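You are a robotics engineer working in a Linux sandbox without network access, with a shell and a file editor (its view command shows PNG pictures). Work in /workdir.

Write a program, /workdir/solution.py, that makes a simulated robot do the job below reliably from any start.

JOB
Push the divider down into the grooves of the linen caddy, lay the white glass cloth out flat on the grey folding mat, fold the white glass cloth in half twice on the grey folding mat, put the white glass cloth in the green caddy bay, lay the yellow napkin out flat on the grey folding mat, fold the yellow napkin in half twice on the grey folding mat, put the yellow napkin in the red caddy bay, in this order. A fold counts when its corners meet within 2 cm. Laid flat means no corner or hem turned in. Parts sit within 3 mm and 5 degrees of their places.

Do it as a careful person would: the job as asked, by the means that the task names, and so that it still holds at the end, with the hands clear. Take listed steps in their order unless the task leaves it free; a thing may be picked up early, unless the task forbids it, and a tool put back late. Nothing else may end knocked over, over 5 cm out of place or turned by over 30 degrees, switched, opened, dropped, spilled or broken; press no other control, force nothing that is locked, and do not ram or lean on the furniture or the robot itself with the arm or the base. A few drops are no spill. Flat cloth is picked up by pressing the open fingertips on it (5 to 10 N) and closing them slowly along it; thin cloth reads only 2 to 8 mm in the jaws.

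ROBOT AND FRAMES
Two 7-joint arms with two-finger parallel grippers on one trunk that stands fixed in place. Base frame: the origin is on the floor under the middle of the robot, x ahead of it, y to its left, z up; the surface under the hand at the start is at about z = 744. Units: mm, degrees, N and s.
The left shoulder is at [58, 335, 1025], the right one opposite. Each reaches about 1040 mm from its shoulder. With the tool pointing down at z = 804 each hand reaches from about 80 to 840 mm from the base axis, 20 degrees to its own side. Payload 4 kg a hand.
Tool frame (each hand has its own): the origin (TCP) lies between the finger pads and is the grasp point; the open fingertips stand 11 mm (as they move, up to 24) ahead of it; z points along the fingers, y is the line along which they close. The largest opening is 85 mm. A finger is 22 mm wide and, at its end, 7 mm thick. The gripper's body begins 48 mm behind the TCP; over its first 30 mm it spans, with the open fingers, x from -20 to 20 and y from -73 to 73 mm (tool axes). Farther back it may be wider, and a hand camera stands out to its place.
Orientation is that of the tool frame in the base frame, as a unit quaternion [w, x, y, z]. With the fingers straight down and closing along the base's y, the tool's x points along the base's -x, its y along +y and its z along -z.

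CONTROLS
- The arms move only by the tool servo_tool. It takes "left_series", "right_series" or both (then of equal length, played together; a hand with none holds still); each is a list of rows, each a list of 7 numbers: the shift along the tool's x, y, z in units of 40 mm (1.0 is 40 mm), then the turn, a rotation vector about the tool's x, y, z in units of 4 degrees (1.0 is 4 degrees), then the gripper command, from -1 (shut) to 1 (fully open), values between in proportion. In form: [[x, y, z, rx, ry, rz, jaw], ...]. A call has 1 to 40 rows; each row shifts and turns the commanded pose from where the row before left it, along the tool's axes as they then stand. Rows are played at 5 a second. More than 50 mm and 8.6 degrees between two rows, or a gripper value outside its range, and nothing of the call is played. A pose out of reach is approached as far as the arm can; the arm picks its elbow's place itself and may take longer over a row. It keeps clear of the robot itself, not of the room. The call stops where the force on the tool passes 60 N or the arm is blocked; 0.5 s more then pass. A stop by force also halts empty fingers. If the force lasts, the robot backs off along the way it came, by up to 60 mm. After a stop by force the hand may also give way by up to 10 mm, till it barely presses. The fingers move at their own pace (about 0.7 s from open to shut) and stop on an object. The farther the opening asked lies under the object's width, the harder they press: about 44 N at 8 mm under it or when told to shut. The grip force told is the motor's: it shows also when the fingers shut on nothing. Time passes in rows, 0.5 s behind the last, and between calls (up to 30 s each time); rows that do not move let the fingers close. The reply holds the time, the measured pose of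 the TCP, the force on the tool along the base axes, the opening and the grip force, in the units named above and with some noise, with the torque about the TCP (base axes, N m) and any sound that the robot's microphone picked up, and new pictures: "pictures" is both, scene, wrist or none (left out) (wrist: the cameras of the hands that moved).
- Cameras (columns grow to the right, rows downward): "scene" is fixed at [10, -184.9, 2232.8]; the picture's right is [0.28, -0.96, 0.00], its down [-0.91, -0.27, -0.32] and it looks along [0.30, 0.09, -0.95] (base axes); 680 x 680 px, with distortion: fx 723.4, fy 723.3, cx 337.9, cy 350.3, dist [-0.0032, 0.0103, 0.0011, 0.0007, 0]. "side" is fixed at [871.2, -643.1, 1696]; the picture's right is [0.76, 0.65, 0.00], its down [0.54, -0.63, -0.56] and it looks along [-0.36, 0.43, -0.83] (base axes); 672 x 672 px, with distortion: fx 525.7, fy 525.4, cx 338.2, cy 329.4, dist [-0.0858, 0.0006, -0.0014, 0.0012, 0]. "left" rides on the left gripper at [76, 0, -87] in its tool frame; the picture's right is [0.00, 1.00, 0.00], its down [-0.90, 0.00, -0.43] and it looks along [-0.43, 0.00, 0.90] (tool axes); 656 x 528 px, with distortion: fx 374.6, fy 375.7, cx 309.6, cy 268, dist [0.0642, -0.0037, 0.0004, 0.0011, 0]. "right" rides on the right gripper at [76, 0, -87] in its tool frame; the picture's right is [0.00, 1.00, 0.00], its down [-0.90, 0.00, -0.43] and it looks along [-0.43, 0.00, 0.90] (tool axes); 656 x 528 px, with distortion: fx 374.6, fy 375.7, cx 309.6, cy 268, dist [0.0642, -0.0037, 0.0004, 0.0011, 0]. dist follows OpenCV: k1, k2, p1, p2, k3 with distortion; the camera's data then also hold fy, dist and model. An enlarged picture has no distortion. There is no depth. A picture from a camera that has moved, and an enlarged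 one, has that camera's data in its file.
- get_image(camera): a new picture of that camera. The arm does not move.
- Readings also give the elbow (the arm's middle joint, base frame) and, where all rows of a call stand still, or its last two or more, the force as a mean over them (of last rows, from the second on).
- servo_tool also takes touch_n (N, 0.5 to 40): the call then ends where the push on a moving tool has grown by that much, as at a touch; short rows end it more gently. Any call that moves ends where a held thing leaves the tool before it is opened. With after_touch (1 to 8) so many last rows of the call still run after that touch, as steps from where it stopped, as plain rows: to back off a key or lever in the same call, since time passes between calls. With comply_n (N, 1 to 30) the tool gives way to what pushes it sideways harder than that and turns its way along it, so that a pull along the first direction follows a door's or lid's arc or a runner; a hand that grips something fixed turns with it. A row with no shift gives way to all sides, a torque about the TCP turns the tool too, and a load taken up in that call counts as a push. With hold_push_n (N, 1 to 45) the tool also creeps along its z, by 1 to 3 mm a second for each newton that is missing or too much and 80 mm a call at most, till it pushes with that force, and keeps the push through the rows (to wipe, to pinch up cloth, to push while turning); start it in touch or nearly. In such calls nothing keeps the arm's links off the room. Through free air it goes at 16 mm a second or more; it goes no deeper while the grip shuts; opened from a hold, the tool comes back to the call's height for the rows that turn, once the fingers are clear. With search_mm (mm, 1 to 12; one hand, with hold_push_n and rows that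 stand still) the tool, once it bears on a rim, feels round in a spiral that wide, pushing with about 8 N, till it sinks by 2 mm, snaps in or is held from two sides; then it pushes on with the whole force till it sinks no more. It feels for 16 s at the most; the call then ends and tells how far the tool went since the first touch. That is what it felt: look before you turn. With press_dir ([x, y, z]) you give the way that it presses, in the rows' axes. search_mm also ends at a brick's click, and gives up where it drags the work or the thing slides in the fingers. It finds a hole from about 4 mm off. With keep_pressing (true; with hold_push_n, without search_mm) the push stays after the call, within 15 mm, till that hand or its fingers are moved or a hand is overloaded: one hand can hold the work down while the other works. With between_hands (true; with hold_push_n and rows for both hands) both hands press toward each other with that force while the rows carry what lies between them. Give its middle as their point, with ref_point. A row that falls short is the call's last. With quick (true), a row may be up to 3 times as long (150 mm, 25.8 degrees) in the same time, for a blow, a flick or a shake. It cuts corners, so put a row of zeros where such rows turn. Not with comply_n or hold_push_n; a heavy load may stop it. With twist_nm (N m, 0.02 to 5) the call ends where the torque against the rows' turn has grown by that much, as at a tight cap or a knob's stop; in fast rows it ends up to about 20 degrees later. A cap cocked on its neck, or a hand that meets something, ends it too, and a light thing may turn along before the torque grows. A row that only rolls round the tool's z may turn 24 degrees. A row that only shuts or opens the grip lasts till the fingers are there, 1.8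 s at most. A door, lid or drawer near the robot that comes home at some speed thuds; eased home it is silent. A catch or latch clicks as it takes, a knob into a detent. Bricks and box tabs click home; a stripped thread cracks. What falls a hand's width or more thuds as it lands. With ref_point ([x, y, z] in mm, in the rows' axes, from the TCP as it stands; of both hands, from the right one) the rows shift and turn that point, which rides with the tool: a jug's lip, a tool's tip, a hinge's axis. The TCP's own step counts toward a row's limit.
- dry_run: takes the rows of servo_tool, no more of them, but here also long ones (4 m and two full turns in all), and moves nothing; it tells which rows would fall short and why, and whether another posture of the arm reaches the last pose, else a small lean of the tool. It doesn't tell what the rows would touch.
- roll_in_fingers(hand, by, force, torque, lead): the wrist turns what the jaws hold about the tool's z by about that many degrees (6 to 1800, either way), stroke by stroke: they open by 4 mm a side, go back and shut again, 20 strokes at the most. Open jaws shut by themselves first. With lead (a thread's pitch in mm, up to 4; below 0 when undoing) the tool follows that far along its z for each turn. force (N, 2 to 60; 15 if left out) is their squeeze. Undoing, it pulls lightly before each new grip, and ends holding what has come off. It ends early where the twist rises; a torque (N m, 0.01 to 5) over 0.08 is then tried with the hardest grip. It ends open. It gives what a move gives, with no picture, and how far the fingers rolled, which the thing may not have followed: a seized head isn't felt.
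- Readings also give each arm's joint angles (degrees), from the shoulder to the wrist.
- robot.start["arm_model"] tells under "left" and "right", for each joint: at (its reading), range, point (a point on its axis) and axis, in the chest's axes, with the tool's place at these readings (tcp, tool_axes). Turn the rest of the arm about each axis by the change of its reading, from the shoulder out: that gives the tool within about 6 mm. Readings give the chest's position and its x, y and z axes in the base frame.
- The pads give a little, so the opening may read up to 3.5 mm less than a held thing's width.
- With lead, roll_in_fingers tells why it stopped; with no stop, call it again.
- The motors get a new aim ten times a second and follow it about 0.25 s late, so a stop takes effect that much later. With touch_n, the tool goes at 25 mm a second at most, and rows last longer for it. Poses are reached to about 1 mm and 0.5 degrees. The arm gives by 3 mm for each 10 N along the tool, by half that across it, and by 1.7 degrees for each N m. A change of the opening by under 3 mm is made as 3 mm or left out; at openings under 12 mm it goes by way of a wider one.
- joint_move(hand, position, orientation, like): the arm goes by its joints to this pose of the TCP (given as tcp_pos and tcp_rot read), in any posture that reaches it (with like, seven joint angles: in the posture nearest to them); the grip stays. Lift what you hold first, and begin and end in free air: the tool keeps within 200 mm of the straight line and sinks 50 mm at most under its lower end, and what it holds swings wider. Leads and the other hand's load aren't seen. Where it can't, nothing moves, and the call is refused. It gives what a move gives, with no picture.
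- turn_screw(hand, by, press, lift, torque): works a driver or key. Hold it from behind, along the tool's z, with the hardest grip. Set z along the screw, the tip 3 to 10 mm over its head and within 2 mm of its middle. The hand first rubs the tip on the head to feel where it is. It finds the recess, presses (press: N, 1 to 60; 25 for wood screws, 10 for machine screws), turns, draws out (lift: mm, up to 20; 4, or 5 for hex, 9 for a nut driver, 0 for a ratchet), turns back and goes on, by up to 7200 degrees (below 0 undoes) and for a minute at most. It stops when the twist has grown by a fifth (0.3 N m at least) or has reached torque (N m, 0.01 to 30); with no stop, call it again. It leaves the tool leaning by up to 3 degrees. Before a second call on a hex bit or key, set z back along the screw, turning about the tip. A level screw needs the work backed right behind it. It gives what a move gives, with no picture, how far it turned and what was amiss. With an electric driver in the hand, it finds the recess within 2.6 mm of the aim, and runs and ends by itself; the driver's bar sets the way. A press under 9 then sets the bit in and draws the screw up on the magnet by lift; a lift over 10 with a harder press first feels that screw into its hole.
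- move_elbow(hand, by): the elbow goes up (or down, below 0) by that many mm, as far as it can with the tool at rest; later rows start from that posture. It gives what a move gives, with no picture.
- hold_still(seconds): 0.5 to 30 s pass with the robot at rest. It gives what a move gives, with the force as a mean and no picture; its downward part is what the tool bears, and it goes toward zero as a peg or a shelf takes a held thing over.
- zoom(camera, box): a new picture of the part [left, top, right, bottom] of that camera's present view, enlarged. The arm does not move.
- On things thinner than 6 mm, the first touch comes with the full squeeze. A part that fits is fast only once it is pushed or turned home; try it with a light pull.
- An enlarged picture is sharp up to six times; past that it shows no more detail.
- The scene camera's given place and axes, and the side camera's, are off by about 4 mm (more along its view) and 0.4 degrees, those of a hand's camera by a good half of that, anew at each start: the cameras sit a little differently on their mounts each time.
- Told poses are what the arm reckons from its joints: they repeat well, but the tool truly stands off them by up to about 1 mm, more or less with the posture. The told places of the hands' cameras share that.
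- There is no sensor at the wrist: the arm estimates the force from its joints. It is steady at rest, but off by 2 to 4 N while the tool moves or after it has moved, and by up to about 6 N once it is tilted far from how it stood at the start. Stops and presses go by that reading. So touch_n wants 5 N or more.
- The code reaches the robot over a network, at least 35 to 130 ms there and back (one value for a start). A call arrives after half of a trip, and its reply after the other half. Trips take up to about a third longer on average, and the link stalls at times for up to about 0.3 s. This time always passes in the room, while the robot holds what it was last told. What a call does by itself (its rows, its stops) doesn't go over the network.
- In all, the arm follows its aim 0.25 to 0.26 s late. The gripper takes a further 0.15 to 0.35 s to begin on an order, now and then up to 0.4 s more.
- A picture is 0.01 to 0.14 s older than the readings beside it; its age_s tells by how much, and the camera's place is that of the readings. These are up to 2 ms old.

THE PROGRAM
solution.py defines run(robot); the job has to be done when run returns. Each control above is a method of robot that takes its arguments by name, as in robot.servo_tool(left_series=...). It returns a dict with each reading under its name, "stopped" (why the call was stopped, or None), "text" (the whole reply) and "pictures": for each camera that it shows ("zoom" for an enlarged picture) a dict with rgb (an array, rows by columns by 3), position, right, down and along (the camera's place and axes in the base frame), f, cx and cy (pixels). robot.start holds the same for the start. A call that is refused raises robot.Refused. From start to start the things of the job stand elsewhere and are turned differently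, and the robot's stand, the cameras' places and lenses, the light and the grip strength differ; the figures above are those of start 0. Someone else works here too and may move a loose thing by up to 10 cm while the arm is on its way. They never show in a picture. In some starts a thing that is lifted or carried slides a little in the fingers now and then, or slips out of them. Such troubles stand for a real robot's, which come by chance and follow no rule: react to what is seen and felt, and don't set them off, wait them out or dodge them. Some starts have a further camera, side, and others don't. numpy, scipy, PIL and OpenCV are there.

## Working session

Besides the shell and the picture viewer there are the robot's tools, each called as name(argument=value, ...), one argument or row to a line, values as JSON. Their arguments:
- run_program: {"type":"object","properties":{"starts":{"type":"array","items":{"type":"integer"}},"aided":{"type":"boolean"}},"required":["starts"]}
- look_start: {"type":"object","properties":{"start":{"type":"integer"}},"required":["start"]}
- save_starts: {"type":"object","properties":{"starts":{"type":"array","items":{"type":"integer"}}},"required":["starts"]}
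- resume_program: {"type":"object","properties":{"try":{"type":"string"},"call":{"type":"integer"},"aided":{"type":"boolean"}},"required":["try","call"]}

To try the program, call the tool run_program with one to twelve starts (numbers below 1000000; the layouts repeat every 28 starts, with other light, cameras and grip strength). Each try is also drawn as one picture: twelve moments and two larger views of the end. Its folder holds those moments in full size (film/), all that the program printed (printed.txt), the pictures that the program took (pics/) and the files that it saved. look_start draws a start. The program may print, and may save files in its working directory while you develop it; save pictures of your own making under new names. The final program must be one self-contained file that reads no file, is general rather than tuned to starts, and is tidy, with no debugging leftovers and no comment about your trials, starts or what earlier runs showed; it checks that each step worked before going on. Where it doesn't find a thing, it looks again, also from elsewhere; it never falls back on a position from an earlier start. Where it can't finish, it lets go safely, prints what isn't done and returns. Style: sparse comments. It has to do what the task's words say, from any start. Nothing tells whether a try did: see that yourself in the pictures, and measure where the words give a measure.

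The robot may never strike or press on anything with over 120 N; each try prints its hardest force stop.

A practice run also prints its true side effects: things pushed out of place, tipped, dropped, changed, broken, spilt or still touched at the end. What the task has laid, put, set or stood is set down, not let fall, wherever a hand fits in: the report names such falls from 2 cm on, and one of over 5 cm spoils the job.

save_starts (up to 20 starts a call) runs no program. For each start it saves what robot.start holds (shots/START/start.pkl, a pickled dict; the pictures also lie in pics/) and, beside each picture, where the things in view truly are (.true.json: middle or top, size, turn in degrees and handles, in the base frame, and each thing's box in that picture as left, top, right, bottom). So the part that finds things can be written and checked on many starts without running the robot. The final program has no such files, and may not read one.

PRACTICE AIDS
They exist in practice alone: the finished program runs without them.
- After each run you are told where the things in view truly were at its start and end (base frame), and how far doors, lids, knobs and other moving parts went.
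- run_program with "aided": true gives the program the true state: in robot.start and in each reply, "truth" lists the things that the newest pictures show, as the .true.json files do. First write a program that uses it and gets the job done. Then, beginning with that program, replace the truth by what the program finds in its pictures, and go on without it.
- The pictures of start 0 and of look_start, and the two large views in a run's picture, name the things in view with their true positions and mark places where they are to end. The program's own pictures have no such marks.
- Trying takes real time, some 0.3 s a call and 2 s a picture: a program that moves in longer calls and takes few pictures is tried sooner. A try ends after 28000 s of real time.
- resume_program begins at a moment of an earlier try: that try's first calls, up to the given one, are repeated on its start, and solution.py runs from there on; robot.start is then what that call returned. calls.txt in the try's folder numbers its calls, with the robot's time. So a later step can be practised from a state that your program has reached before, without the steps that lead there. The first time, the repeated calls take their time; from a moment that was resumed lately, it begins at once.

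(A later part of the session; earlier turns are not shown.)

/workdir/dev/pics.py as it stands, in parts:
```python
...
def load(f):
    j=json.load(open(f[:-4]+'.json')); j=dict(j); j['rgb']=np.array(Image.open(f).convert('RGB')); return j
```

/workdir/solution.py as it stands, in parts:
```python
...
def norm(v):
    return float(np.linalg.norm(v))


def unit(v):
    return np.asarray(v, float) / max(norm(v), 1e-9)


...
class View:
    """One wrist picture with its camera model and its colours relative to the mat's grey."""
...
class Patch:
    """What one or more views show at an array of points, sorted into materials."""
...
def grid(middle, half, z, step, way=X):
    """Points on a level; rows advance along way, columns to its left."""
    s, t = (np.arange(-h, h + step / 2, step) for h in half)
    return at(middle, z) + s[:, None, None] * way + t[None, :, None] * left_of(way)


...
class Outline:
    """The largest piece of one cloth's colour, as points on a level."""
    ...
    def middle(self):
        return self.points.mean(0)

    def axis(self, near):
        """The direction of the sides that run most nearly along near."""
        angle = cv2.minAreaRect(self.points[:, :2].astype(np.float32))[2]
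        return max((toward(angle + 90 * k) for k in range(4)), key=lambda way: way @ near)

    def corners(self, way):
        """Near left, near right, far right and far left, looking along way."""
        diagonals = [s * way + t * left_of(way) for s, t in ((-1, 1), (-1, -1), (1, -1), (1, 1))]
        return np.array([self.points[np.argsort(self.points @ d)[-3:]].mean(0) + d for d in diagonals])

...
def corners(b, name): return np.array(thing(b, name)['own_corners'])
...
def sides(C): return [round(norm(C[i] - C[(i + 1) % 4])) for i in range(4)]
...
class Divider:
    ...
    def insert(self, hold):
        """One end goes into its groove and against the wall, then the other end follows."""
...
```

run_program(
  starts=[11,39,67,95,123,151],
  aided=true,
)

```text
start 11: the program ran to its end; ended at 186 s after 65 calls; force stops 0; side effects: none; picture: runs/044_start11/film.png
truly, at the start (base frame, mm): linen caddy middle [528.0, -486.0, 761.0], turned -80.0 degrees; divider middle [715.0, -19.0, 781.0], turned -75.0 degrees; white glass cloth middle [453.0, 321.0, 741.0], its own corners [[297.0, 499.0, 741.0], [320.0, 139.0, 741.0], [600.0, 148.0, 741.0], [576.0, 509.0, 741.0]], 100% lying open; grey folding mat top [485.0, -95.0, 744.0], turned -90.0 degrees; green caddy bay top [429.0, -503.0, 747.0], turned -80.0 degrees; yellow napkin middle [661.0, 326.0, 740.0], its own corners [[515.0, 493.0, 741.0], [495.0, 192.0, 741.0], [798.0, 166.0, 741.0], [817.0, 468.0, 742.0]], 100% lying open; red caddy bay top [626.0, -469.0, 747.0], turned -80.0 degrees; slotted rest middle [715.0, -19.0, 752.0], turned -75.0 degrees
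truly, at the end (base frame, mm): linen caddy middle [528.0, -486.0, 761.0], turned -80.0 degrees; divider middle [715.0, -19.0, 781.0], turned -75.0 degrees; white glass cloth middle [482.0, -113.0, 745.0], its own corners [[339.0, 69.0, 745.0], [340.0, -279.0, 745.0], [611.0, -296.0, 745.0], [614.0, 64.0, 745.0]], 100% lying open; grey folding mat top [485.0, -95.0, 744.0], turned -90.0 degrees; green caddy bay top [429.0, -503.0, 747.0], turned -80.0 degrees; yellow napkin middle [661.0, 326.0, 740.0], its own corners [[515.0, 493.0, 741.0], [495.0, 191.0, 741.0], [798.0, 166.0, 741.0], [817.0, 468.0, 742.0]], 100% lying open; red caddy bay top [626.0, -469.0, 747.0], turned -80.0 degrees; slotted rest middle [715.0, -19.0, 752.0], turned -75.0 degrees

start 39: the program ran to its end; ended at 207 s after 69 calls; force stops 0; side effects: none; picture: runs/044_start39/film.png
truly, at the start (base frame, mm): linen caddy middle [528.0, -486.0, 761.0], turned -80.0 degrees; divider middle [715.0, -19.0, 781.0], turned -75.0 degrees; white glass cloth middle [453.0, 321.0, 741.0], its own corners [[297.0, 499.0, 741.0], [320.0, 139.0, 741.0], [600.0, 148.0, 741.0], [576.0, 509.0, 741.0]], 100% lying open; grey folding mat top [485.0, -95.0, 744.0], turned -90.0 degrees; green caddy bay top [429.0, -503.0, 747.0], turned -80.0 degrees; yellow napkin middle [661.0, 326.0, 740.0], its own corners [[515.0, 493.0, 741.0], [495.0, 192.0, 741.0], [798.0, 166.0, 741.0], [817.0, 468.0, 742.0]], 100% lying open; red caddy bay top [626.0, -469.0, 747.0], turned -80.0 degrees; slotted rest middle [715.0, -19.0, 752.0], turned -75.0 degrees
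truly, at the end (base frame, mm): linen caddy middle [528.0, -486.0, 761.0], turned -80.0 degrees; divider middle [715.0, -19.0, 781.0], turned -75.0 degrees; white glass cloth middle [430.0, -130.0, 747.0], its own corners [[307.0, 67.0, 745.0], [324.0, -277.0, 745.0], [528.0, -329.0, 745.0], [577.0, 28.0, 745.0]], 87% lying open; grey folding mat top [485.0, -95.0, 744.0], turned -90.0 degrees; green caddy bay top [429.0, -503.0, 747.0], turned -80.0 degrees; yellow napkin middle [661.0, 326.0, 740.0], its own corners [[515.0, 493.0, 741.0], [495.0, 191.0, 741.0], [798.0, 166.0, 741.0], [817.0, 468.0, 742.0]], 100% lying open; red caddy bay top [626.0, -469.0, 747.0], turned -80.0 degrees

start 67: the program ran to its end; ended at 165 s after 58 calls; force stops 0; side effects: none; picture: runs/044_start67/film.png
truly, at the start (base frame, mm): linen caddy middle [528.0, -486.0, 761.0], turned -80.0 degrees; divider middle [715.0, -19.0, 781.0], turned -75.0 degrees; white glass cloth middle [453.0, 321.0, 741.0], its own corners [[297.0, 499.0, 741.0], [320.0, 139.0, 741.0], [600.0, 148.0, 741.0], [576.0, 509.0, 741.0]], 100% lying open; grey folding mat top [485.0, -95.0, 744.0], turned -90.0 degrees; green caddy bay top [429.0, -503.0, 747.0], turned -80.0 degrees; yellow napkin middle [661.0, 326.0, 740.0], its own corners [[515.0, 493.0, 741.0], [495.0, 192.0, 741.0], [798.0, 166.0, 741.0], [817.0, 468.0, 742.0]], 100% lying open; red caddy bay top [626.0, -469.0, 747.0], turned -80.0 degrees; slotted rest middle [715.0, -19.0, 752.0], turned -75.0 degrees
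truly, at the end (base frame, mm): linen caddy middle [528.0, -486.0, 761.0], turned -80.0 degrees; divider middle [715.0, -19.0, 781.0], turned -75.0 degrees; white glass cloth middle [468.0, -103.0, 745.0], its own corners [[331.0, 79.0, 745.0], [336.0, -280.0, 745.0], [606.0, -282.0, 745.0], [584.0, 59.0, 745.0]], 100% lying open; grey folding mat top [485.0, -95.0, 744.0], turned -90.0 degrees; green caddy bay top [429.0, -503.0, 747.0], turned -80.0 degrees; yellow napkin middle [660.0, 326.0, 740.0], its own corners [[515.0, 493.0, 741.0], [495.0, 192.0, 741.0], [798.0, 166.0, 741.0], [817.0, 468.0, 742.0]], 100% lying open; red caddy bay top [626.0, -469.0, 747.0], turned -80.0 degrees; slotted rest middle [715.0, -19.0, 752.0], turned -75.0 degrees

start 95: the program ran to its end; ended at 184 s after 65 calls; force stops 0; side effects: none; picture: runs/044_start95/film.png
truly, at the start (base frame, mm): linen caddy middle [528.0, -486.0, 761.0], turned -80.0 degrees; divider middle [715.0, -19.0, 781.0], turned -75.0 degrees; white glass cloth middle [453.0, 321.0, 741.0], its own corners [[297.0, 499.0, 741.0], [320.0, 139.0, 741.0], [600.0, 148.0, 741.0], [576.0, 509.0, 741.0]], 100% lying open; grey folding mat top [485.0, -95.0, 744.0], turned -90.0 degrees; green caddy bay top [429.0, -503.0, 747.0], turned -80.0 degrees; yellow napkin middle [661.0, 326.0, 740.0], its own corners [[515.0, 493.0, 741.0], [495.0, 192.0, 741.0], [798.0, 166.0, 741.0], [817.0, 468.0, 742.0]], 100% lying open; red caddy bay top [626.0, -469.0, 747.0], turned -80.0 degrees; slotted rest middle [715.0, -19.0, 752.0], turned -75.0 degrees
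truly, at the end (base frame, mm): linen caddy middle [528.0, -486.0, 761.0], turned -80.0 degrees; divider middle [715.0, -19.0, 781.0], turned -75.0 degrees; white glass cloth middle [482.0, -112.0, 745.0], its own corners [[338.0, 69.0, 745.0], [340.0, -283.0, 746.0], [612.0, -295.0, 745.0], [613.0, 66.0, 745.0]], 100% lying open; grey folding mat top [485.0, -95.0, 744.0], turned -90.0 degrees; green caddy bay top [429.0, -503.0, 747.0], turned -80.0 degrees; yellow napkin middle [660.0, 326.0, 740.0], its own corners [[515.0, 493.0, 741.0], [495.0, 191.0, 741.0], [798.0, 166.0, 741.0], [817.0, 468.0, 742.0]], 100% lying open; red caddy bay top [626.0, -469.0, 747.0], turned -80.0 degrees; slotted rest middle [715.0, -19.0, 752.0], turned -75.0 degrees

start 123: the program ran to its end; ended at 202 s after 69 calls; force stops 0; side effects: none; picture: runs/044_start123/film.png
truly, at the start (base frame, mm): linen caddy middle [528.0, -486.0, 761.0], turned -80.0 degrees; divider middle [715.0, -19.0, 781.0], turned -75.0 degrees; white glass cloth middle [453.0, 321.0, 741.0], its own corners [[297.0, 499.0, 741.0], [320.0, 139.0, 741.0], [600.0, 148.0, 741.0], [576.0, 509.0, 741.0]], 100% lying open; grey folding mat top [485.0, -95.0, 744.0], turned -90.0 degrees; green caddy bay top [429.0, -503.0, 747.0], turned -80.0 degrees; yellow napkin middle [661.0, 326.0, 740.0], its own corners [[515.0, 493.0, 741.0], [495.0, 192.0, 741.0], [798.0, 166.0, 741.0], [817.0, 468.0, 742.0]], 100% lying open; red caddy bay top [626.0, -469.0, 747.0], turned -80.0 degrees; leaflet middle [864.0, -378.0, 873.0], turned -91.0 degrees; slotted rest middle [715.0, -19.0, 752.0], turned -75.0 degrees
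truly, at the end (base frame, mm): linen caddy middle [528.0, -486.0, 761.0], turned -80.0 degrees; divider middle [715.0, -19.0, 781.0], turned -75.0 degrees; white glass cloth middle [441.0, -115.0, 747.0], its own corners [[341.0, 70.0, 751.0], [332.0, -273.0, 745.0], [552.0, -303.0, 746.0], [570.0, 57.0, 745.0]], 81% lying open; grey folding mat top [485.0, -95.0, 744.0], turned -90.0 degrees; green caddy bay top [429.0, -503.0, 747.0], turned -80.0 degrees; yellow napkin middle [660.0, 326.0, 740.0], its own corners [[515.0, 493.0, 741.0], [495.0, 191.0, 741.0], [798.0, 166.0, 741.0], [817.0, 468.0, 742.0]], 100% lying open; red caddy bay top [626.0, -469.0, 747.0], turned -80.0 degrees

start 151: the program ran to its end; ended at 143 s after 51 calls; force stops 0; side effects: none; picture: runs/044_start151/film.png
truly, at the start (base frame, mm): linen caddy middle [528.0, -486.0, 761.0], turned -80.0 degrees; divider middle [715.0, -19.0, 781.0], turned -75.0 degrees; white glass cloth middle [453.0, 321.0, 741.0], its own corners [[297.0, 499.0, 741.0], [320.0, 139.0, 741.0], [600.0, 148.0, 741.0], [576.0, 509.0, 741.0]], 100% lying open; grey folding mat top [485.0, -95.0, 744.0], turned -90.0 degrees; green caddy bay top [429.0, -503.0, 747.0], turned -80.0 degrees; yellow napkin middle [661.0, 326.0, 740.0], its own corners [[515.0, 493.0, 741.0], [495.0, 192.0, 741.0], [798.0, 166.0, 741.0], [817.0, 468.0, 742.0]], 100% lying open; red caddy bay top [626.0, -469.0, 747.0], turned -80.0 degrees; slotted rest middle [715.0, -19.0, 752.0], turned -75.0 degrees; leaflet middle [864.0, -378.0, 873.0], turned -91.0 degrees
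truly, at the end (base frame, mm): linen caddy middle [528.0, -486.0, 761.0], turned -80.0 degrees; divider middle [715.0, -19.0, 781.0], turned -75.0 degrees; white glass cloth middle [441.0, -121.0, 746.0], its own corners [[322.0, 67.0, 745.0], [399.0, -205.0, 745.0], [575.0, -302.0, 745.0], [564.0, 58.0, 745.0]], 92% lying open; grey folding mat top [485.0, -95.0, 744.0], turned -90.0 degrees; green caddy bay top [429.0, -503.0, 747.0], turned -80.0 degrees; yellow napkin middle [660.0, 326.0, 740.0], its own corners [[515.0, 493.0, 741.0], [495.0, 191.0, 741.0], [798.0, 166.0, 741.0], [817.0, 468.0, 742.0]], 100% lying open; red caddy bay top [626.0, -469.0, 747.0], turned -80.0 degrees; slotted rest middle [715.0, -19.0, 752.0], turned -75.0 degrees
```

```bash
cd /workdir; for d in runs/044_start*; do echo == $d; grep -vE '  err|pinch' $d/log.txt | cut -c1-420 | sed 's/^\[[0-9]*\] //; s/err.*//'; done; python3 dev/np.py 4 330 230 044:11: 044:95: 044:39: 044:123: 044:67: 044:151:
```

```text
== runs/044_start11
  hang [(2.7, 11.7), (3.2, 3.3)] [[-12, 137, 268], [-8, -139, 268], [26, -182, 66], [20, 175, 76]]
white see [[-146, 165, 1], [-143, -186, 1], [131, -195, 1], [128, 166, 1]] 751.0 1.0 
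LAY B [351, 274, 361, 274]
  hang [(2.7, 3.7), (2.7, 7.4)] [[-11, 139, 266], [-10, -142, 267], [10, -184, 70], [31, 169, 70]]
white see [[-148, 163, 1], [-147, -183, 1], [126, -200, 1], [130, 161, 1]] 754.0 1.0 
LAY B [346, 274, 361, 278]
  hang [(3.2, 3.0), (2.7, 3.9)] [[-12, 138, 268], [-10, -141, 268], [12, -184, 68], [22, 167, 71]]
white see [[-143, 162, 1], [-145, -183, 1], [126, -201, 1], [133, 159, 1]] 754.0 1.0 
LAY B [345, 272, 360, 276]
  hang [(2.7, 11.0), (2.4, 26.7)] [[-11, 141, 267], [-10, -141, 268], [17, -184, 72], [26, 171, 73]]
white see [[-146, 164, 1], [-145, -184, 1], [126, -201, 1], [129, 159, 1]] 754.0 1.0 
LAY B [348, 272, 360, 275]
pair [ 390. -115.  800.] 14 [[34, 56, -13, 59, 8, 68, -60], [62, 35, 42, 115, -34, 42, -166]]
  SHORT {'left': [17, -71, 0], 'right': [23, -91, 0]} [[454, 176, 966], [331, 124, 966]] [[9, 23, -15, 94, 4, 67, -39], [93, 74, 115, 77, -78, 118, -176]] ['right hand out of reach, approached as far as the arm can: row 17 (row 17: joint 6, 7 at its end (1 is at the shoulder); short by 21.0 mm and 0.0 degrees)']
  got [331, 124, 942] [[9, 23, -15, 94, 4, 67, -39], [93, 74, 115, 77, -78, 118, -176]] 1, 1136.1] | right hand out of reach, approached as far as the arm can: row 17 (row 17: joint 6, 7 at its end (1 is at the shoulder); short by 21.0 mm and 0.0 degrees) | left joints allow a turn about the tool's z of: [270.0, -150.0] | right joints allow a turn about the tool's z of: [0.0, -360.0] | chest position: [-0.0, -0
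pair [ 340. -115.  800.] 14 [[37, 51, -13, 70, 8, 62, -63], [88, 73, 101, 123, -70, 89, -129]]
  SHORT {'left': [17, -70, 0], 'right': [22, -94, 1]} [[402, 177, 966], [281, 121, 967]] [[10, 17, -15, 103, 2, 64, -40], [100, 74, 117, 83, -76, 117, -175]] ['right hand out of reach, approached as far as the arm can: row 17 (row 17: joint 6, 7 at its end (1 is at the shoulder); short by 24.0 mm and 0.0 degrees)']
  got [281, 121, 943] [[10, 17, -15, 103, 2, 64, -40], [100, 74, 117, 83, -76, 117, -175]] .9, 72.0, 1137.1] | right hand out of reach, approached as far as the arm can: row 17 (row 17: joint 6, 7 at its end (1 is at the shoulder); short by 24.0 mm and 0.0 degrees) | left joints allow a turn about the tool's z of: [280.0, -150.0] | right joints allow a turn about the tool's z of: [0.0, -100.0] | chest position:
== runs/044_start123
  SHORT {'right': [-2, -2, -7]} [[349, 485, 803], [370, 156, 800]] [[-30, 28, -2, 127, 1, 26, -66], [47, 52, -20, 75, 19, 56, -157]] []
  hang [(2.8, 5.0), (2.0, 26.5)] [[-15, 178, 275], [-16, -169, 274], [2, -195, 64], [8, 166, 55]]
white see [[-184, 170, 1], [-161, -179, 1], [96, -189, 2], [75, 172, 1]] 763.0 0.94 
LAY A [350, 257, 362, 259]
  SHORT {'left': [-2, 1, -6]} [[353, 60, 801], [374, -261, 804]] [[36, 34, -10, 114, 10, 34, -146], [2, 28, -14, 128, 14, 25, -113]] []
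  hang [(8.4, 17.1), (2.8, 11.9)] [[-5, 186, 270], [-3, -168, 265], [22, -173, 61], [2, 184, 83]]
white see [[-185, 188, 4], [-202, -163, -3], [64, -189, 2], [53, 172, 1]] 766.0 0.94 
LAY A [351, 267, 361, 239]
  SHORT {'right': [11, -2, -3]} [[350, 75, 804], [334, -248, 804]] [[36, 32, -7, 116, 7, 32, -135], [7, 25, -12, 134, 14, 21, -123]] []
  hang [(10.0, 23.2), (2.8, 10.8)] [[-11, 179, 273], [1, -179, 263], [23, -177, 57], [17, 179, 84]]
white see [[-184, 166, 1], [-134, -187, 2], [83, -190, 1], [56, 170, 1]] 776.0 0.89 
LAY A [357, 217, 361, 240]
  hang [(2.8, 12.6), (2.4, 26.6)] [[0, 183, 266], [-3, -171, 266], [9, -188, 58], [35, 170, 64]]
white see [[-144, 165, 7], [-153, -178, 1], [67, -208, 2], [85, 152, 1]] 774.0 0.81 
LAY A [343, 222, 360, 229]
pair [ 390. -115.  800.] 24 [[35, 52, -8, 67, 3, 63, -66], [52, 32, 27, 115, -23, 38, -166]]
  SHORT {'left': [9, -22, -1], 'right': [12, -28, -1]} [[380, 228, 965], [262, 167, 965]] [[10, 12, -7, 110, -1, 62, -40], [101, 74, 114, 75, -79, 118, -176]] ['right hand out of reach, approached as far as the arm can: row 19 (row 19: joint 6, 7 at its end (1 is at the shoulder); short by 7.0 mm and 0.0 degrees)']
  got [262, 167, 941] [[10, 12, -7, 110, -1, 62, -40], [101, 74, 114, 75, -79, 118, -176]] -2.2, 71.0, 1136.1] | right hand out of reach, approached as far as the arm can: row 19 (row 19: joint 6, 7 at its end (1 is at the shoulder); short by 7.0 mm and 0.0 degrees) | left joints allow a turn about the tool's z of: [290.0, -140.0] | right joints allow a turn about the tool's z of: [0.0, -140.0] | chest position
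pair [ 340. -115.  800.] 24 [[38, 48, -8, 77, 3, 58, -69], [88, 71, 99, 123, -69, 87, -119]]
  SHORT {'left': [28, -66, 0], 'right': [38, -83, 1]} [[351, 184, 966], [241, 112, 967]] [[16, 10, -9, 111, -2, 61, -48], [106, 73, 118, 88, -72, 117, -165]] ["right hand out of reach, approached as far as the arm can: row 17 (row 17: the arm would meet the robot's body; short by 20.0 mm and 0.0 degrees)"]
  got [241, 112, 943] [[16, 10, -9, 111, -2, 61, -48], [106, 73, 118, 88, -72, 117, -165]] _elbow: [-37.9, 63.1, 1140.0] | right hand out of reach, approached as far as the arm can: row 17 (row 17: the arm would meet the robot's body; short by 20.0 mm and 0.0 degrees) | left joints allow a turn about the tool's z of: [300.0, -130.0] | right joints allow a turn about the tool's z of: [10.0, 0.0] | chest position
== runs/044_start151
LOST
  SHORT {'right': [2, -1, -7]} [[346, 450, 804], [371, 181, 800]] [[-25, 26, -2, 130, 3, 23, -30], [47, 55, -24, 70, 23, 60, -116]] []
LOST
  SHORT {'right': [0, -2, -6]} [[345, 444, 804], [391, 189, 801]] [[-22, 26, 0, 131, 0, 23, -30], [47, 57, -24, 64, 22, 63, -113]] []
  SHORT {'left': [-3, -7, 4], 'right': [-1, 7, 0]} [[641, 31, 1057], [643, -241, 1053]] [[26, 40, -11, 49, 15, 78, -77], [-4, 30, -23, 69, 15, 68, -70]] []
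  hang [(2.0, 22.0), (2.4, 22.2)] [[-3, 151, 278], [-3, -133, 255], [10, -221, 109], [15, 131, 69]]
white see [[-136, 156, 1], [-131, -161, 1], [86, -229, 1], [95, 131, 1]] 768.0 0.92 
LAY D [317, 227, 360, 232]
  hang [(3.6, 5.4), (1.5, 21.7)] [[5, 142, 269], [1, -130, 230], [15, -193, 79], [-14, 161, 99]]
white see [[-163, 162, 1], [-86, -110, 1], [90, -207, 1], [79, 153, 1]] 767.0 0.92 
LAY D [283, 201, 360, 242]
pair [ 490. -115.  800.] 14 [[31, 72, -25, 26, 21, 87, -55], [47, 41, 33, 98, -28, 50, -168]]
  SHORT {'left': [22, -93, -1], 'right': [23, -102, 0]} [[557, 153, 965], [432, 114, 966]] [[2, 38, -30, 73, 16, 75, -45], [80, 75, 116, 65, -85, 117, -175]] ['right hand out of reach, approached as far as the arm can: row 16 (row 16: joint 6, 7 at its end (1 is at the shoulder); short by 9.0 mm and 0.0 degrees)']
  got [432, 113, 942] [[2, 38, -30, 73, 16, 75, -45], [80, 75, 116, 65, -85, 117, -175]] .1, 1127.0] | right hand out of reach, approached as far as the arm can: row 16 (row 16: joint 6, 7 at its end (1 is at the shoulder); short by 9.0 mm and 0.0 degrees) | left joints allow a turn about the tool's z of: [250.0, -120.0] | right joints allow a turn about the tool's z of: [0.0, -350.0] | chest position: [-0.1, -
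pair [ 340. -200.  800.] 14 [[39, 61, -26, 51, 20, 73, -74], [77, 68, 101, 131, -67, 84, -112]]
  SHORT {'right': [1, -11, 0]} [[386, 162, 965], [259, 118, 966]] [[0, 18, -33, 104, 8, 63, -49], [103, 74, 117, 86, -74, 117, -175]] ['right hand out of reach, approached as far as the arm can: row 20 (row 20: joint 6, 7 at its end (1 is at the shoulder); short by 12.0 mm and 0.0 degrees)']
  got [259, 118, 942] [[0, 18, -33, 104, 8, 63, -49], [103, 74, 117, 86, -74, 117, -175]] .2, 1136.0] | right hand out of reach, approached as far as the arm can: row 20 (row 20: joint 6, 7 at its end (1 is at the shoulder); short by 12.0 mm and 0.0 degrees) | left joints allow a turn about the tool's z of: [290.0, -140.0] | right joints allow a turn about the tool's z of: [0.0, -40.0] | chest position: [-0.1, 
== runs/044_start39
  SHORT {'right': [-2, -2, -6]} [[349, 486, 804], [369, 156, 801]] [[-30, 28, -1, 127, 0, 26, -66], [48, 52, -19, 76, 18, 56, -156]] []
  hang [(2.3, 23.0), (1.9, 23.0)] [[-2, 175, 266], [-17, -170, 276], [6, -190, 62], [14, 171, 59]]
white see [[-181, 160, 0], [-159, -181, 1], [92, -188, 1], [73, 173, 1]] 774.0 0.9 
LAY A [342, 251, 361, 254]
  hang [(10.3, 21.5), (2.7, 22.9)] [[-9, 177, 269], [-5, -171, 267], [1, -213, 131], [-3, 134, 84]]
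  !! 92.2 stopped in row 1 (left hand): the held thing left the tool; the commanded pose is now the measured one []
white see [[-182, 164, 1], [-153, -177, 1], [44, -226, 2], [78, 133, 1]] 775.0 0.81 
LAY A [342, 203, 361, 262]
  hang [(2.3, 23.1), (1.9, 22.9)] [[-10, 187, 273], [2, -172, 256], [20, -157, 49], [15, 195, 114]]
white see [[-173, 176, 1], [-148, -174, 1], [97, -185, 1], [68, 174, 1]] 766.0 0.9 
LAY A [351, 245, 360, 241]
  hang [(2.7, 6.8), (3.4, 6.8)] [[-5, 184, 274], [-5, -176, 266], [8, -227, 132], [11, 126, 62]]
white see [[-178, 162, 1], [-161, -182, 1], [43, -234, 1], [92, 123, 1]] 765.0 0.87 
LAY A [344, 211, 360, 273]
pair [ 390. -115.  800.] 24 [[36, 52, -6, 67, 2, 63, -65], [52, 32, 27, 115, -22, 38, -167]]
  SHORT {'left': [11, -21, 1], 'right': [11, -26, 0]} [[382, 228, 967], [263, 169, 966]] [[12, 12, -4, 109, -2, 62, -39], [101, 74, 115, 75, -80, 118, -176]] ['right hand out of reach, approached as far as the arm can: row 19 (row 19: joint 6, 7 at its end (1 is at the shoulder); short by 6.0 mm and 0.0 degrees)']
  got [264, 169, 942] [[12, 12, -4, 109, -2, 62, -39], [101, 74, 115, 75, -80, 118, -176]] 2.0, 1134.1] | right hand out of reach, approached as far as the arm can: row 19 (row 19: joint 6, 7 at its end (1 is at the shoulder); short by 6.0 mm and 0.0 degrees) | left joints allow a turn about the tool's z of: [290.0, -140.0] | right joints allow a turn about the tool's z of: [0.0, -150.0] | chest position: [0.0,
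pair [ 340. -115.  800.] 24 [[39, 48, -6, 77, 1, 57, -68], [88, 71, 99, 123, -69, 87, -119]]
  SHORT {'left': [31, -65, 0], 'right': [34, -76, 0]} [[352, 184, 966], [237, 120, 966]] [[18, 10, -6, 111, -2, 61, -47], [106, 74, 118, 87, -73, 118, -167]] ["right hand out of reach, approached as far as the arm can: row 17 (row 17: the arm would meet the robot's body; short by 11.0 mm and 0.0 degrees)"]
  got [237, 119, 942] [[18, 10, -6, 111, -2, 61, -47], [106, 74, 118, 87, -73, 118, -167]] t_elbow: [-38.9, 63.9, 1135.8] | right hand out of reach, approached as far as the arm can: row 17 (row 17: the arm would meet the robot's body; short by 11.0 mm and 0.0 degrees) | left joints allow a turn about the tool's z of: [300.0, -130.0] | right joints allow a turn about the tool's z of: [0.0, 0.0] | chest position
== runs/044_start67
LOST
  hang [(1.9, 31.6), (2.8, 5.4)] [[-2, 162, 277], [-9, -151, 279], [51, -176, 64], [3, 180, 67]]
white see [[-152, 175, 1], [-150, -184, 1], [117, -188, 1], [114, 171, 1]] 755.0 1.0 
LAY D [359, 267, 359, 266]
  hang [(1.9, 32.1), (2.5, 31.6)] [[-1, 159, 276], [-9, -149, 277], [17, -199, 84], [-20, 153, 62]]
white see [[-153, 172, 1], [-151, -187, 1], [119, -192, 1], [98, 150, 1]] 758.0 1.0 
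LAY D [359, 270, 343, 252]
  hang [(1.9, 32.2), (3.1, 2.7)] [[-3, 158, 274], [-10, -151, 279], [20, -190, 86], [-12, 147, 80]]
white see [[-154, 174, 1], [-149, -185, 1], [121, -187, 1], [99, 154, 1]] 756.0 1.0 
LAY D [359, 270, 342, 254]
pair [ 490. -115.  800.] 14 [[33, 71, -11, 25, 7, 87, -52], [47, 41, 33, 98, -28, 49, -168]]
  SHORT {'left': [23, -94, -1], 'right': [24, -101, 1]} [[560, 153, 965], [433, 112, 966]] [[10, 35, -14, 73, 5, 73, -37], [80, 75, 116, 65, -85, 118, -175]] ['right hand out of reach, approached as far as the arm can: row 16 (row 16: joint 6, 7 at its end (1 is at the shoulder); short by 8.0 mm and 0.0 degrees)']
  got [434, 111, 943] [[10, 35, -14, 73, 5, 73, -37], [80, 75, 116, 65, -85, 118, -175]] 127.0] | right hand out of reach, approached as far as the arm can: row 16 (row 16: joint 6, 7 at its end (1 is at the shoulder); short by 8.0 mm and 0.0 degrees) | left joints allow a turn about the tool's z of: [250.0, -50.0] | right joints allow a turn about the tool's z of: [0.0, -350.0] | chest position: [0.2, -0.2, 10
pair [ 340. -200.  800.] 14 [[44, 60, -12, 51, 8, 72, -67], [77, 68, 101, 131, -66, 84, -111]]
  SHORT {'right': [4, -10, -1]} [[387, 164, 965], [261, 119, 965]] [[13, 16, -15, 104, 2, 63, -42], [103, 74, 117, 85, -74, 118, -176]] ['right hand out of reach, approached as far as the arm can: row 20 (row 20: joint 6, 7 at its end (1 is at the shoulder); short by 12.0 mm and 0.0 degrees)']
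  got [261, 119, 941] [[13, 16, -15, 104, 2, 63, -42], [103, 74, 117, 85, -74, 118, -176]] 14.8, 69.2, 1136.1] | right hand out of reach, approached as far as the arm can: row 20 (row 20: joint 6, 7 at its end (1 is at the shoulder); short by 12.0 mm and 0.0 degrees) | left joints allow a turn about the tool's z of: [290.0, -140.0] | right joints allow a turn about the tool's z of: [0.0, -50.0] | chest position
== runs/044_start95
  SHORT {'right': [-1, -2, -6]} [[322, 454, 805], [340, 184, 801]] [[-32, 25, -8, 134, 9, 21, 13], [46, 56, -32, 73, 30, 60, -78]] []
  hang [(2.9, 9.7), (2.9, 5.1)] [[-10, 143, 269], [-11, -139, 270], [23, -182, 69], [24, 173, 73]]
white see [[-147, 164, 1], [-144, -186, 1], [131, -197, 1], [129, 165, 1]] 753.0 1.0 
LAY B [350, 275, 362, 276]
  hang [(2.9, 8.9), (2.9, 8.1)] [[-11, 137, 268], [-10, -140, 268], [11, -185, 70], [34, 170, 75]]
white see [[-145, 162, 1], [-146, -181, 1], [127, -198, 1], [128, 163, 1]] 754.0 1.0 
LAY B [343, 274, 361, 273]
  hang [(2.9, 5.7), (2.9, 9.9)] [[-10, 139, 269], [-10, -142, 270], [7, -184, 72], [36, 170, 73]]
white see [[-143, 179, 1], [-148, -175, 1], [127, -193, 1], [133, 165, 1]] 751.0 1.0 
LAY B [354, 276, 358, 276]
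  hang [(2.9, 7.8), (2.4, 36.0)] [[-11, 136, 268], [-11, -142, 268], [10, -183, 74], [26, 169, 75]]
white see [[-147, 164, 1], [-145, -188, 2], [127, -200, 1], [128, 161, 1]] 751.0 1.0 
LAY B [352, 272, 361, 275]
pair [ 390. -115.  800.] 14 [[34, 56, -15, 60, 10, 68, -61], [62, 35, 41, 115, -34, 42, -166]]
  SHORT {'left': [17, -69, -1], 'right': [21, -89, 1]} [[450, 178, 965], [328, 125, 967]] [[7, 23, -18, 94, 5, 67, -39], [93, 74, 115, 77, -78, 118, -176]] ['right hand out of reach, approached as far as the arm can: row 17 (row 17: joint 6, 7 at its end (1 is at the shoulder); short by 19.0 mm and 0.0 degrees)']
  got [328, 125, 943] [[7, 23, -18, 94, 5, 67, -39], [93, 74, 115, 77, -78, 118, -176]] .0, 75.9, 1136.8] | right hand out of reach, approached as far as the arm can: row 17 (row 17: joint 6, 7 at its end (1 is at the shoulder); short by 19.0 mm and 0.0 degrees) | left joints allow a turn about the tool's z of: [270.0, -150.0] | right joints allow a turn about the tool's z of: [0.0, -360.0] | chest position: [-
pair [ 340. -115.  800.] 14 [[36, 52, -15, 70, 10, 62, -64], [88, 73, 100, 123, -70, 89, -128]]
  SHORT {'left': [16, -71, 0], 'right': [23, -91, 2]} [[401, 176, 966], [282, 124, 968]] [[8, 17, -18, 103, 3, 64, -41], [100, 74, 117, 83, -76, 117, -176]] ['right hand out of reach, approached as far as the arm can: row 17 (row 17: joint 6, 7 at its end (1 is at the shoulder); short by 21.0 mm and 0.0 degrees)']
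  got [283, 124, 944] [[8, 17, -18, 103, 3, 64, -41], [100, 74, 117, 83, -76, 117, -176]] 0, 1137.1] | right hand out of reach, approached as far as the arm can: row 17 (row 17: joint 6, 7 at its end (1 is at the shoulder); short by 21.0 mm and 0.0 degrees) | left joints allow a turn about the tool's z of: [280.0, -150.0] | right joints allow a turn about the tool's z of: [0.0, -110.0] | chest position: [-0.1, 
```

View /workdir/pics/m.png

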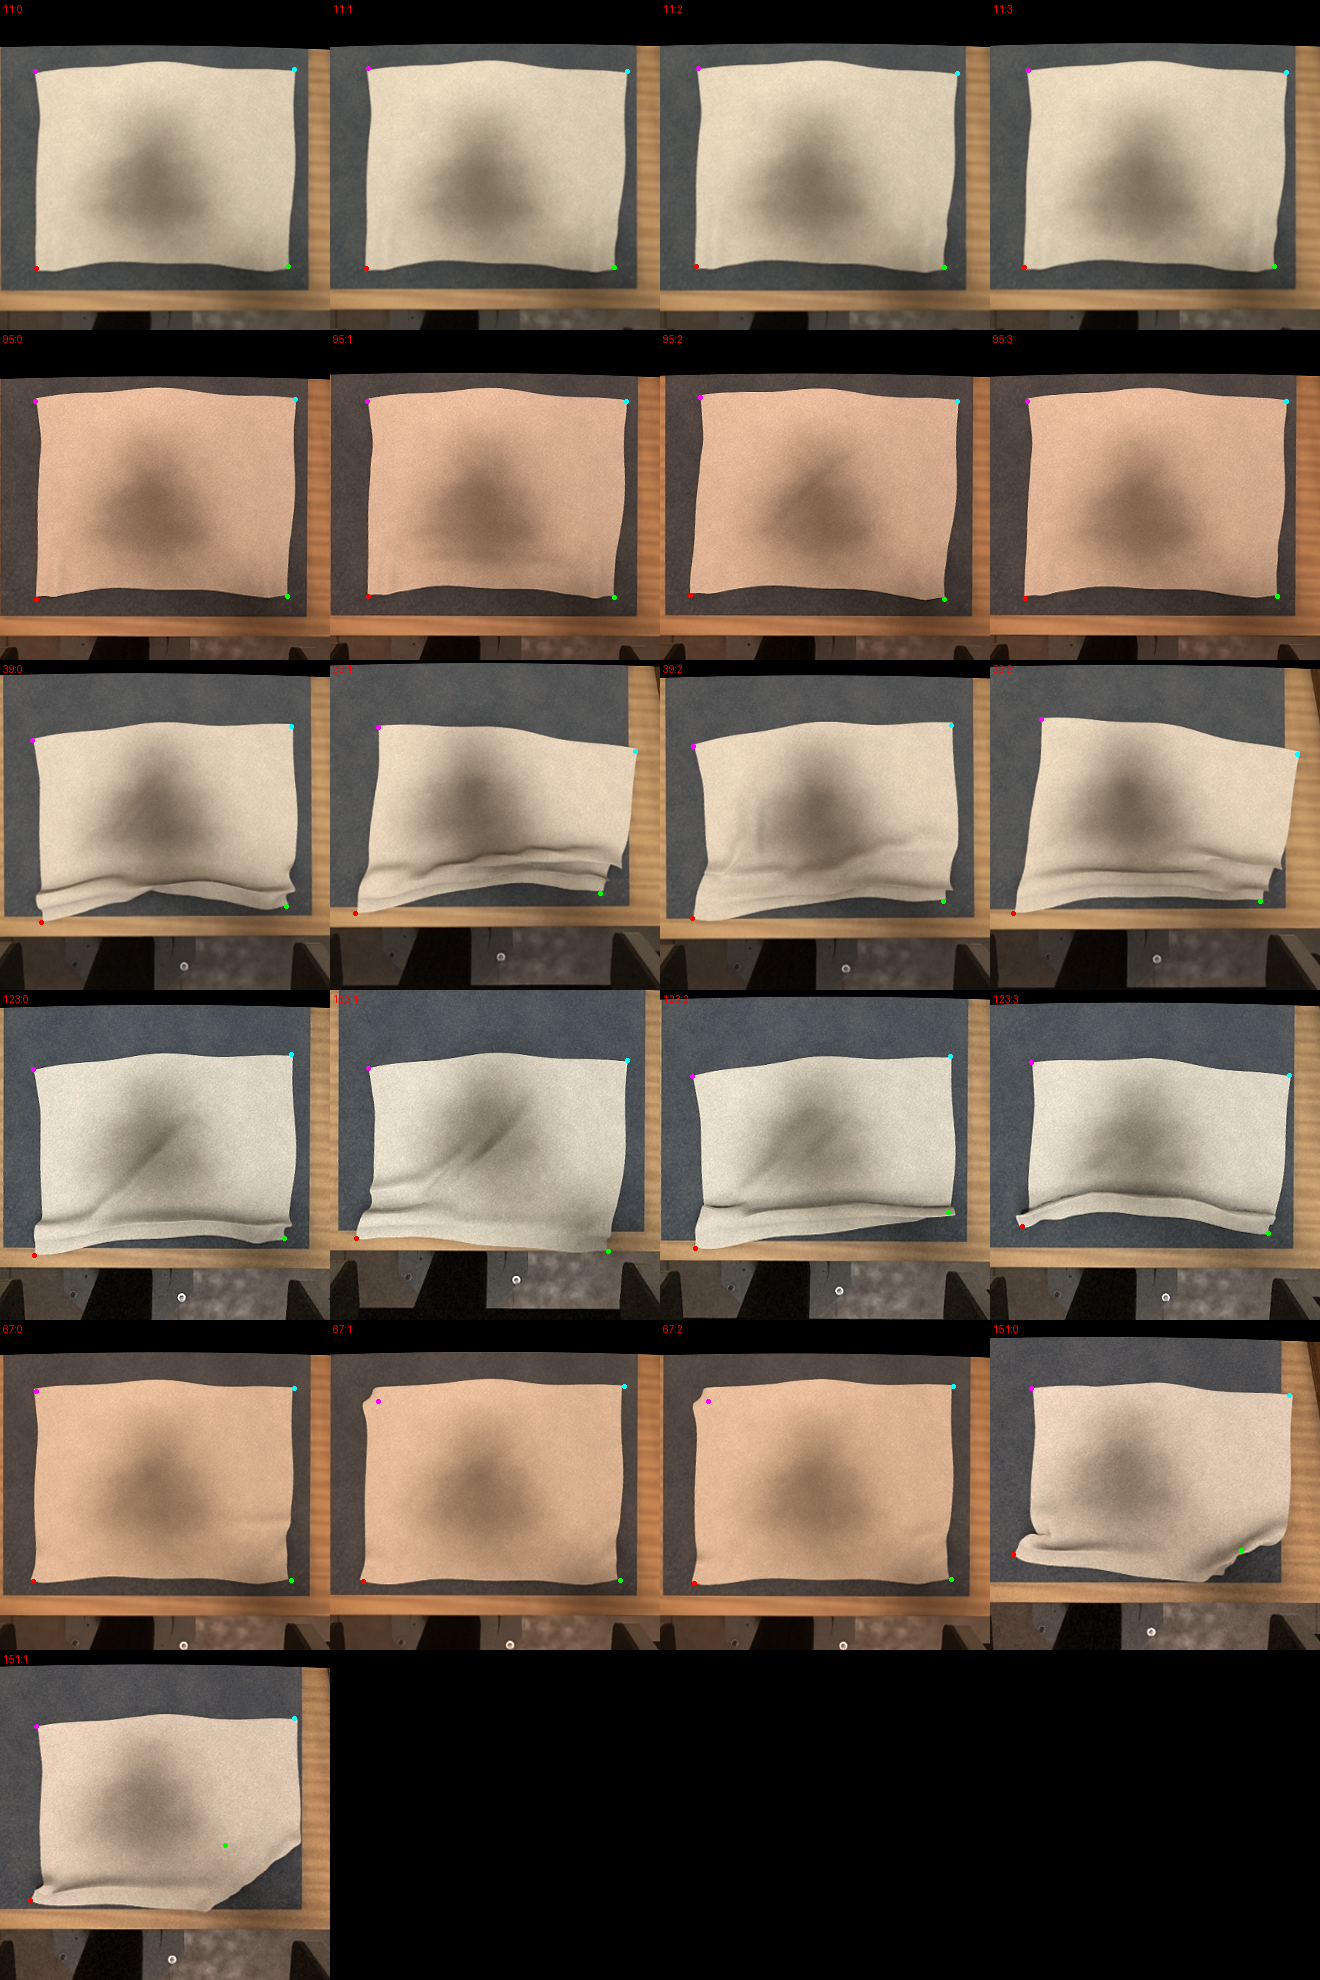

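```bash
cd /workdir
cat > dev/t8.py <<'E'
import sys,glob,pickle; sys.path.insert(0,'/workdir')
from solution import *
for f in sorted(glob.glob('/workdir/runs/04[34]_start*/note*.pkl')):
    n=pickle.load(open(f,'rb'))
    if 'view' not in n or n['t']['lies_open']<0.97 or n['t']['centre'][1]>n['mat'][1]+100: continue
    v=View(n['view']['picture'],n['view']['mount'],n['view']['grey']); C=n['C']
    p=Patch([v],grid(n['t']['centre'],(220,240),745,1)); o=Outline(p,n['colour'],p.points[...,0]>n['mat'][0]-200)
    E=o.corners(o.axis(X)); c=o.middle()
    blob=p.blob(n['colour'],p.points[...,0]>n['mat'][0]-200); lin=p.rgb.sum(-1); d=ndimage.distance_transform_edt(blob)-ndimage.distance_transform_edt(~blob)
    prof=[np.median(lin[(abs(d-k)<.6)]) for k in (-6,-3,-2,-1,1,2,3,4,8)]; prof=(np.array(prof)-prof[0])/(prof[-1]-prof[0])
    sharp=[round((np.linalg.norm(o.points-e,axis=1)<20).sum()/1257,2) for e in E]
    print(f[14:-4],n['colour'][0],'out',np.round([(e-q)@unit(q-c) for e,q in zip(E,C)],1),'half at',round(float(np.interp(.5,prof,[-5.5,-2.5,-1.5,-.5,.5,1.5,2.5,3.5,7.5])),1),'area',round(o.area/1000,1),sides(E),sides(C),sharp, n['t']['top_z'])
E
python3 dev/t8.py
```

```text
043_start0/note007 w out [-0.1  5.1  3.9  2.2] half at 1.2 area 96.5 [334, 264, 360, 278] [328, 258, 358, 275] [np.float64(0.28), np.float64(0.29), np.float64(0.26), np.float64(0.26)] 759.0
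043_start0/note008 w out [-0.3 14.   4.4  2.2] half at 1.2 area 97.2 [338, 264, 363, 280] [321, 259, 360, 277] [np.float64(0.26), np.float64(0.29), np.float64(0.26), np.float64(0.26)] 761.0
043_start14/note006 w out [1.7 1.9 3.2 3. ] half at 1.6 area 96.9 [327, 280, 361, 274] [322, 276, 358, 270] [np.float64(0.3), np.float64(0.3), np.float64(0.27), np.float64(0.27)] 761.0
043_start14/note007 w out [2.3 1.8 3.  1.7] half at 1.6 area 98.7 [341, 279, 362, 276] [336, 276, 359, 274] [np.float64(0.29), np.float64(0.28), np.float64(0.26), np.float64(0.27)] 756.0
043_start14/note008 w out [1.3 2.3 2.7 2.1] half at 1.6 area 98.9 [359, 281, 362, 267] [356, 278, 359, 264] [np.float64(0.26), np.float64(0.28), np.float64(0.27), np.float64(0.27)] 759.0
043_start14/note020 y out [-2.6 -1.6 -0.4 -0.1] half at -0.7 area 85.9 [295, 295, 301, 294] [298, 296, 302, 296] [np.float64(0.25), np.float64(0.24), np.float64(0.25), np.float64(0.25)] 751.0
043_start16/note002 w out [0.8 1.6 3.4 1.1] half at 1.2 area 95.7 [353, 273, 355, 246] [354, 264, 354, 242] [np.float64(0.27), np.float64(0.34), np.float64(0.26), np.float64(0.29)] 767.0
043_start16/note003 w out [0.8 3.5 3.4 1.4] half at 1.1 area 100.9 [361, 279, 362, 281] [357, 274, 360, 278] [np.float64(0.26), np.float64(0.27), np.float64(0.26), np.float64(0.27)] 750.0
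043_start16/note015 y out [-3.1 -1.2  0.4  0.4] half at -0.9 area 86.7 [290, 286, 301, 299] [294, 283, 303, 299] [np.float64(0.24), np.float64(0.33), np.float64(0.25), np.float64(0.25)] 752.0
043_start16/note017 y out [-3.2  5.7  1.   0.9] half at -0.9 area 83.2 [266, 287, 300, 295] [270, 273, 300, 297] [np.float64(0.23), np.float64(0.34), np.float64(0.26), np.float64(0.25)] 755.0
043_start21/note006 w out [3.4 3.4 3.6 1.6] half at 1.6 area 99.6 [354, 281, 365, 277] [345, 278, 361, 276] [np.float64(0.22), np.float64(0.27), np.float64(0.27), np.float64(0.28)] 756.0
043_start21/note019 y out [-3.1 -1.   0.5 -2. ] half at -0.9 area 83.6 [296, 297, 297, 277] [300, 299, 299, 276] [np.float64(0.24), np.float64(0.26), np.float64(0.27), np.float64(0.26)] 763.0
043_start21/note020 y out [-3.8 -0.1  1.2 -1.8] half at -0.7 area 83.4 [295, 295, 298, 277] [297, 297, 299, 277] [np.float64(0.26), np.float64(0.26), np.float64(0.26), np.float64(0.26)] 762.0
043_start3/note006 w out [-0.   4.4  4.1  0.8] half at 1.6 area 99.8 [353, 280, 364, 279] [349, 276, 360, 277] [np.float64(0.27), np.float64(0.25), np.float64(0.27), np.float64(0.26)] 751.0
043_start3/note019 y out [-3.8 -0.2  0.3 -1.4] half at -0.7 area 84.6 [299, 294, 300, 285] [301, 295, 302, 287] [np.float64(0.24), np.float64(0.26), np.float64(0.26), np.float64(0.25)] 758.0
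043_start3/note020 y out [-2.8 -0.   0.3 -1.8] half at -0.7 area 85.5 [293, 293, 301, 287] [295, 294, 302, 288] [np.float64(0.29), np.float64(0.26), np.float64(0.26), np.float64(0.25)] 753.0
043_start3/note021 y out [-3.5  0.2  0.5 -1.7] half at -0.8 area 84.7 [295, 291, 299, 286] [297, 292, 301, 287] [np.float64(0.26), np.float64(0.25), np.float64(0.26), np.float64(0.25)] 757.0
043_start3/note022 y out [-3.1  1.8  0.3 -1.8] half at -0.8 area 84.7 [293, 293, 299, 288] [294, 291, 302, 289] [np.float64(0.28), np.float64(0.24), np.float64(0.26), np.float64(0.25)] 756.0
044_start11/note001 w out [4.2 3.3 0.2 2. ] half at 1.6 area 100.9 [355, 278, 364, 277] [351, 274, 361, 274] [np.float64(0.27), np.float64(0.28), np.float64(0.26), np.float64(0.27)] 751.0
044_start11/note002 w out [4.2 1.9 0.4 1.8] half at 1.5 area 100.4 [349, 276, 364, 281] [346, 274, 361, 278] [np.float64(0.26), np.float64(0.28), np.float64(0.27), np.float64(0.26)] 754.0
044_start11/note003 w out [5.3 2.4 0.6 2.4] half at 1.5 area 100.3 [349, 275, 364, 279] [345, 272, 360, 276] [np.float64(0.27), np.float64(0.28), np.float64(0.28), np.float64(0.27)] 754.0
044_start11/note004 w out [3.7 2.4 0.8 2.5] half at 1.5 area 100.1 [351, 275, 364, 278] [348, 272, 360, 275] [np.float64(0.27), np.float64(0.28), np.float64(0.28), np.float64(0.26)] 754.0
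044_start67/note001 w out [ 3.1 -3.6  0.1  6.7] half at 1.8 area 99.1 [359, 271, 362, 270] [359, 267, 359, 266] [np.float64(0.27), np.float64(0.29), np.float64(0.27), np.float64(0.28)] 755.0
044_start67/note002 w out [ 3.4 -3.5 -0.7 18.9] half at 1.8 area 100.2 [360, 272, 348, 271] [359, 270, 343, 252] [np.float64(0.28), np.float64(0.29), np.float64(0.27), np.float64(0.35)] 758.0
044_start67/note003 w out [ 2.9 -3.2 -0.6 18.9] half at 1.8 area 99.8 [359, 273, 347, 273] [359, 270, 342, 254] [np.float64(0.29), np.float64(0.28), np.float64(0.28), np.float64(0.34)] 756.0
044_start95/note001 w out [-0.  -1.4  2.5  4.3] half at 1.8 area 100.6 [352, 277, 364, 278] [350, 275, 362, 276] [np.float64(0.26), np.float64(0.29), np.float64(0.28), np.float64(0.27)] 753.0
044_start95/note002 w out [ 0.3 -1.3  3.1  3.7] half at 1.8 area 98.9 [345, 275, 364, 276] [343, 274, 361, 273] [np.float64(0.27), np.float64(0.28), np.float64(0.28), np.float64(0.27)] 754.0
044_start95/note003 w out [ 0.5 -1.3  3.4  4.8] half at 1.8 area 100.3 [357, 277, 362, 279] [354, 276, 358, 276] [np.float64(0.27), np.float64(0.27), np.float64(0.27), np.float64(0.27)] 751.0
044_start95/note004 w out [ 0.4 -1.4  2.9  4.1] half at 1.8 area 99.8 [354, 275, 363, 278] [352, 272, 361, 275] [np.float64(0.26), np.float64(0.28), np.float64(0.27), np.float64(0.27)] 751.0
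```

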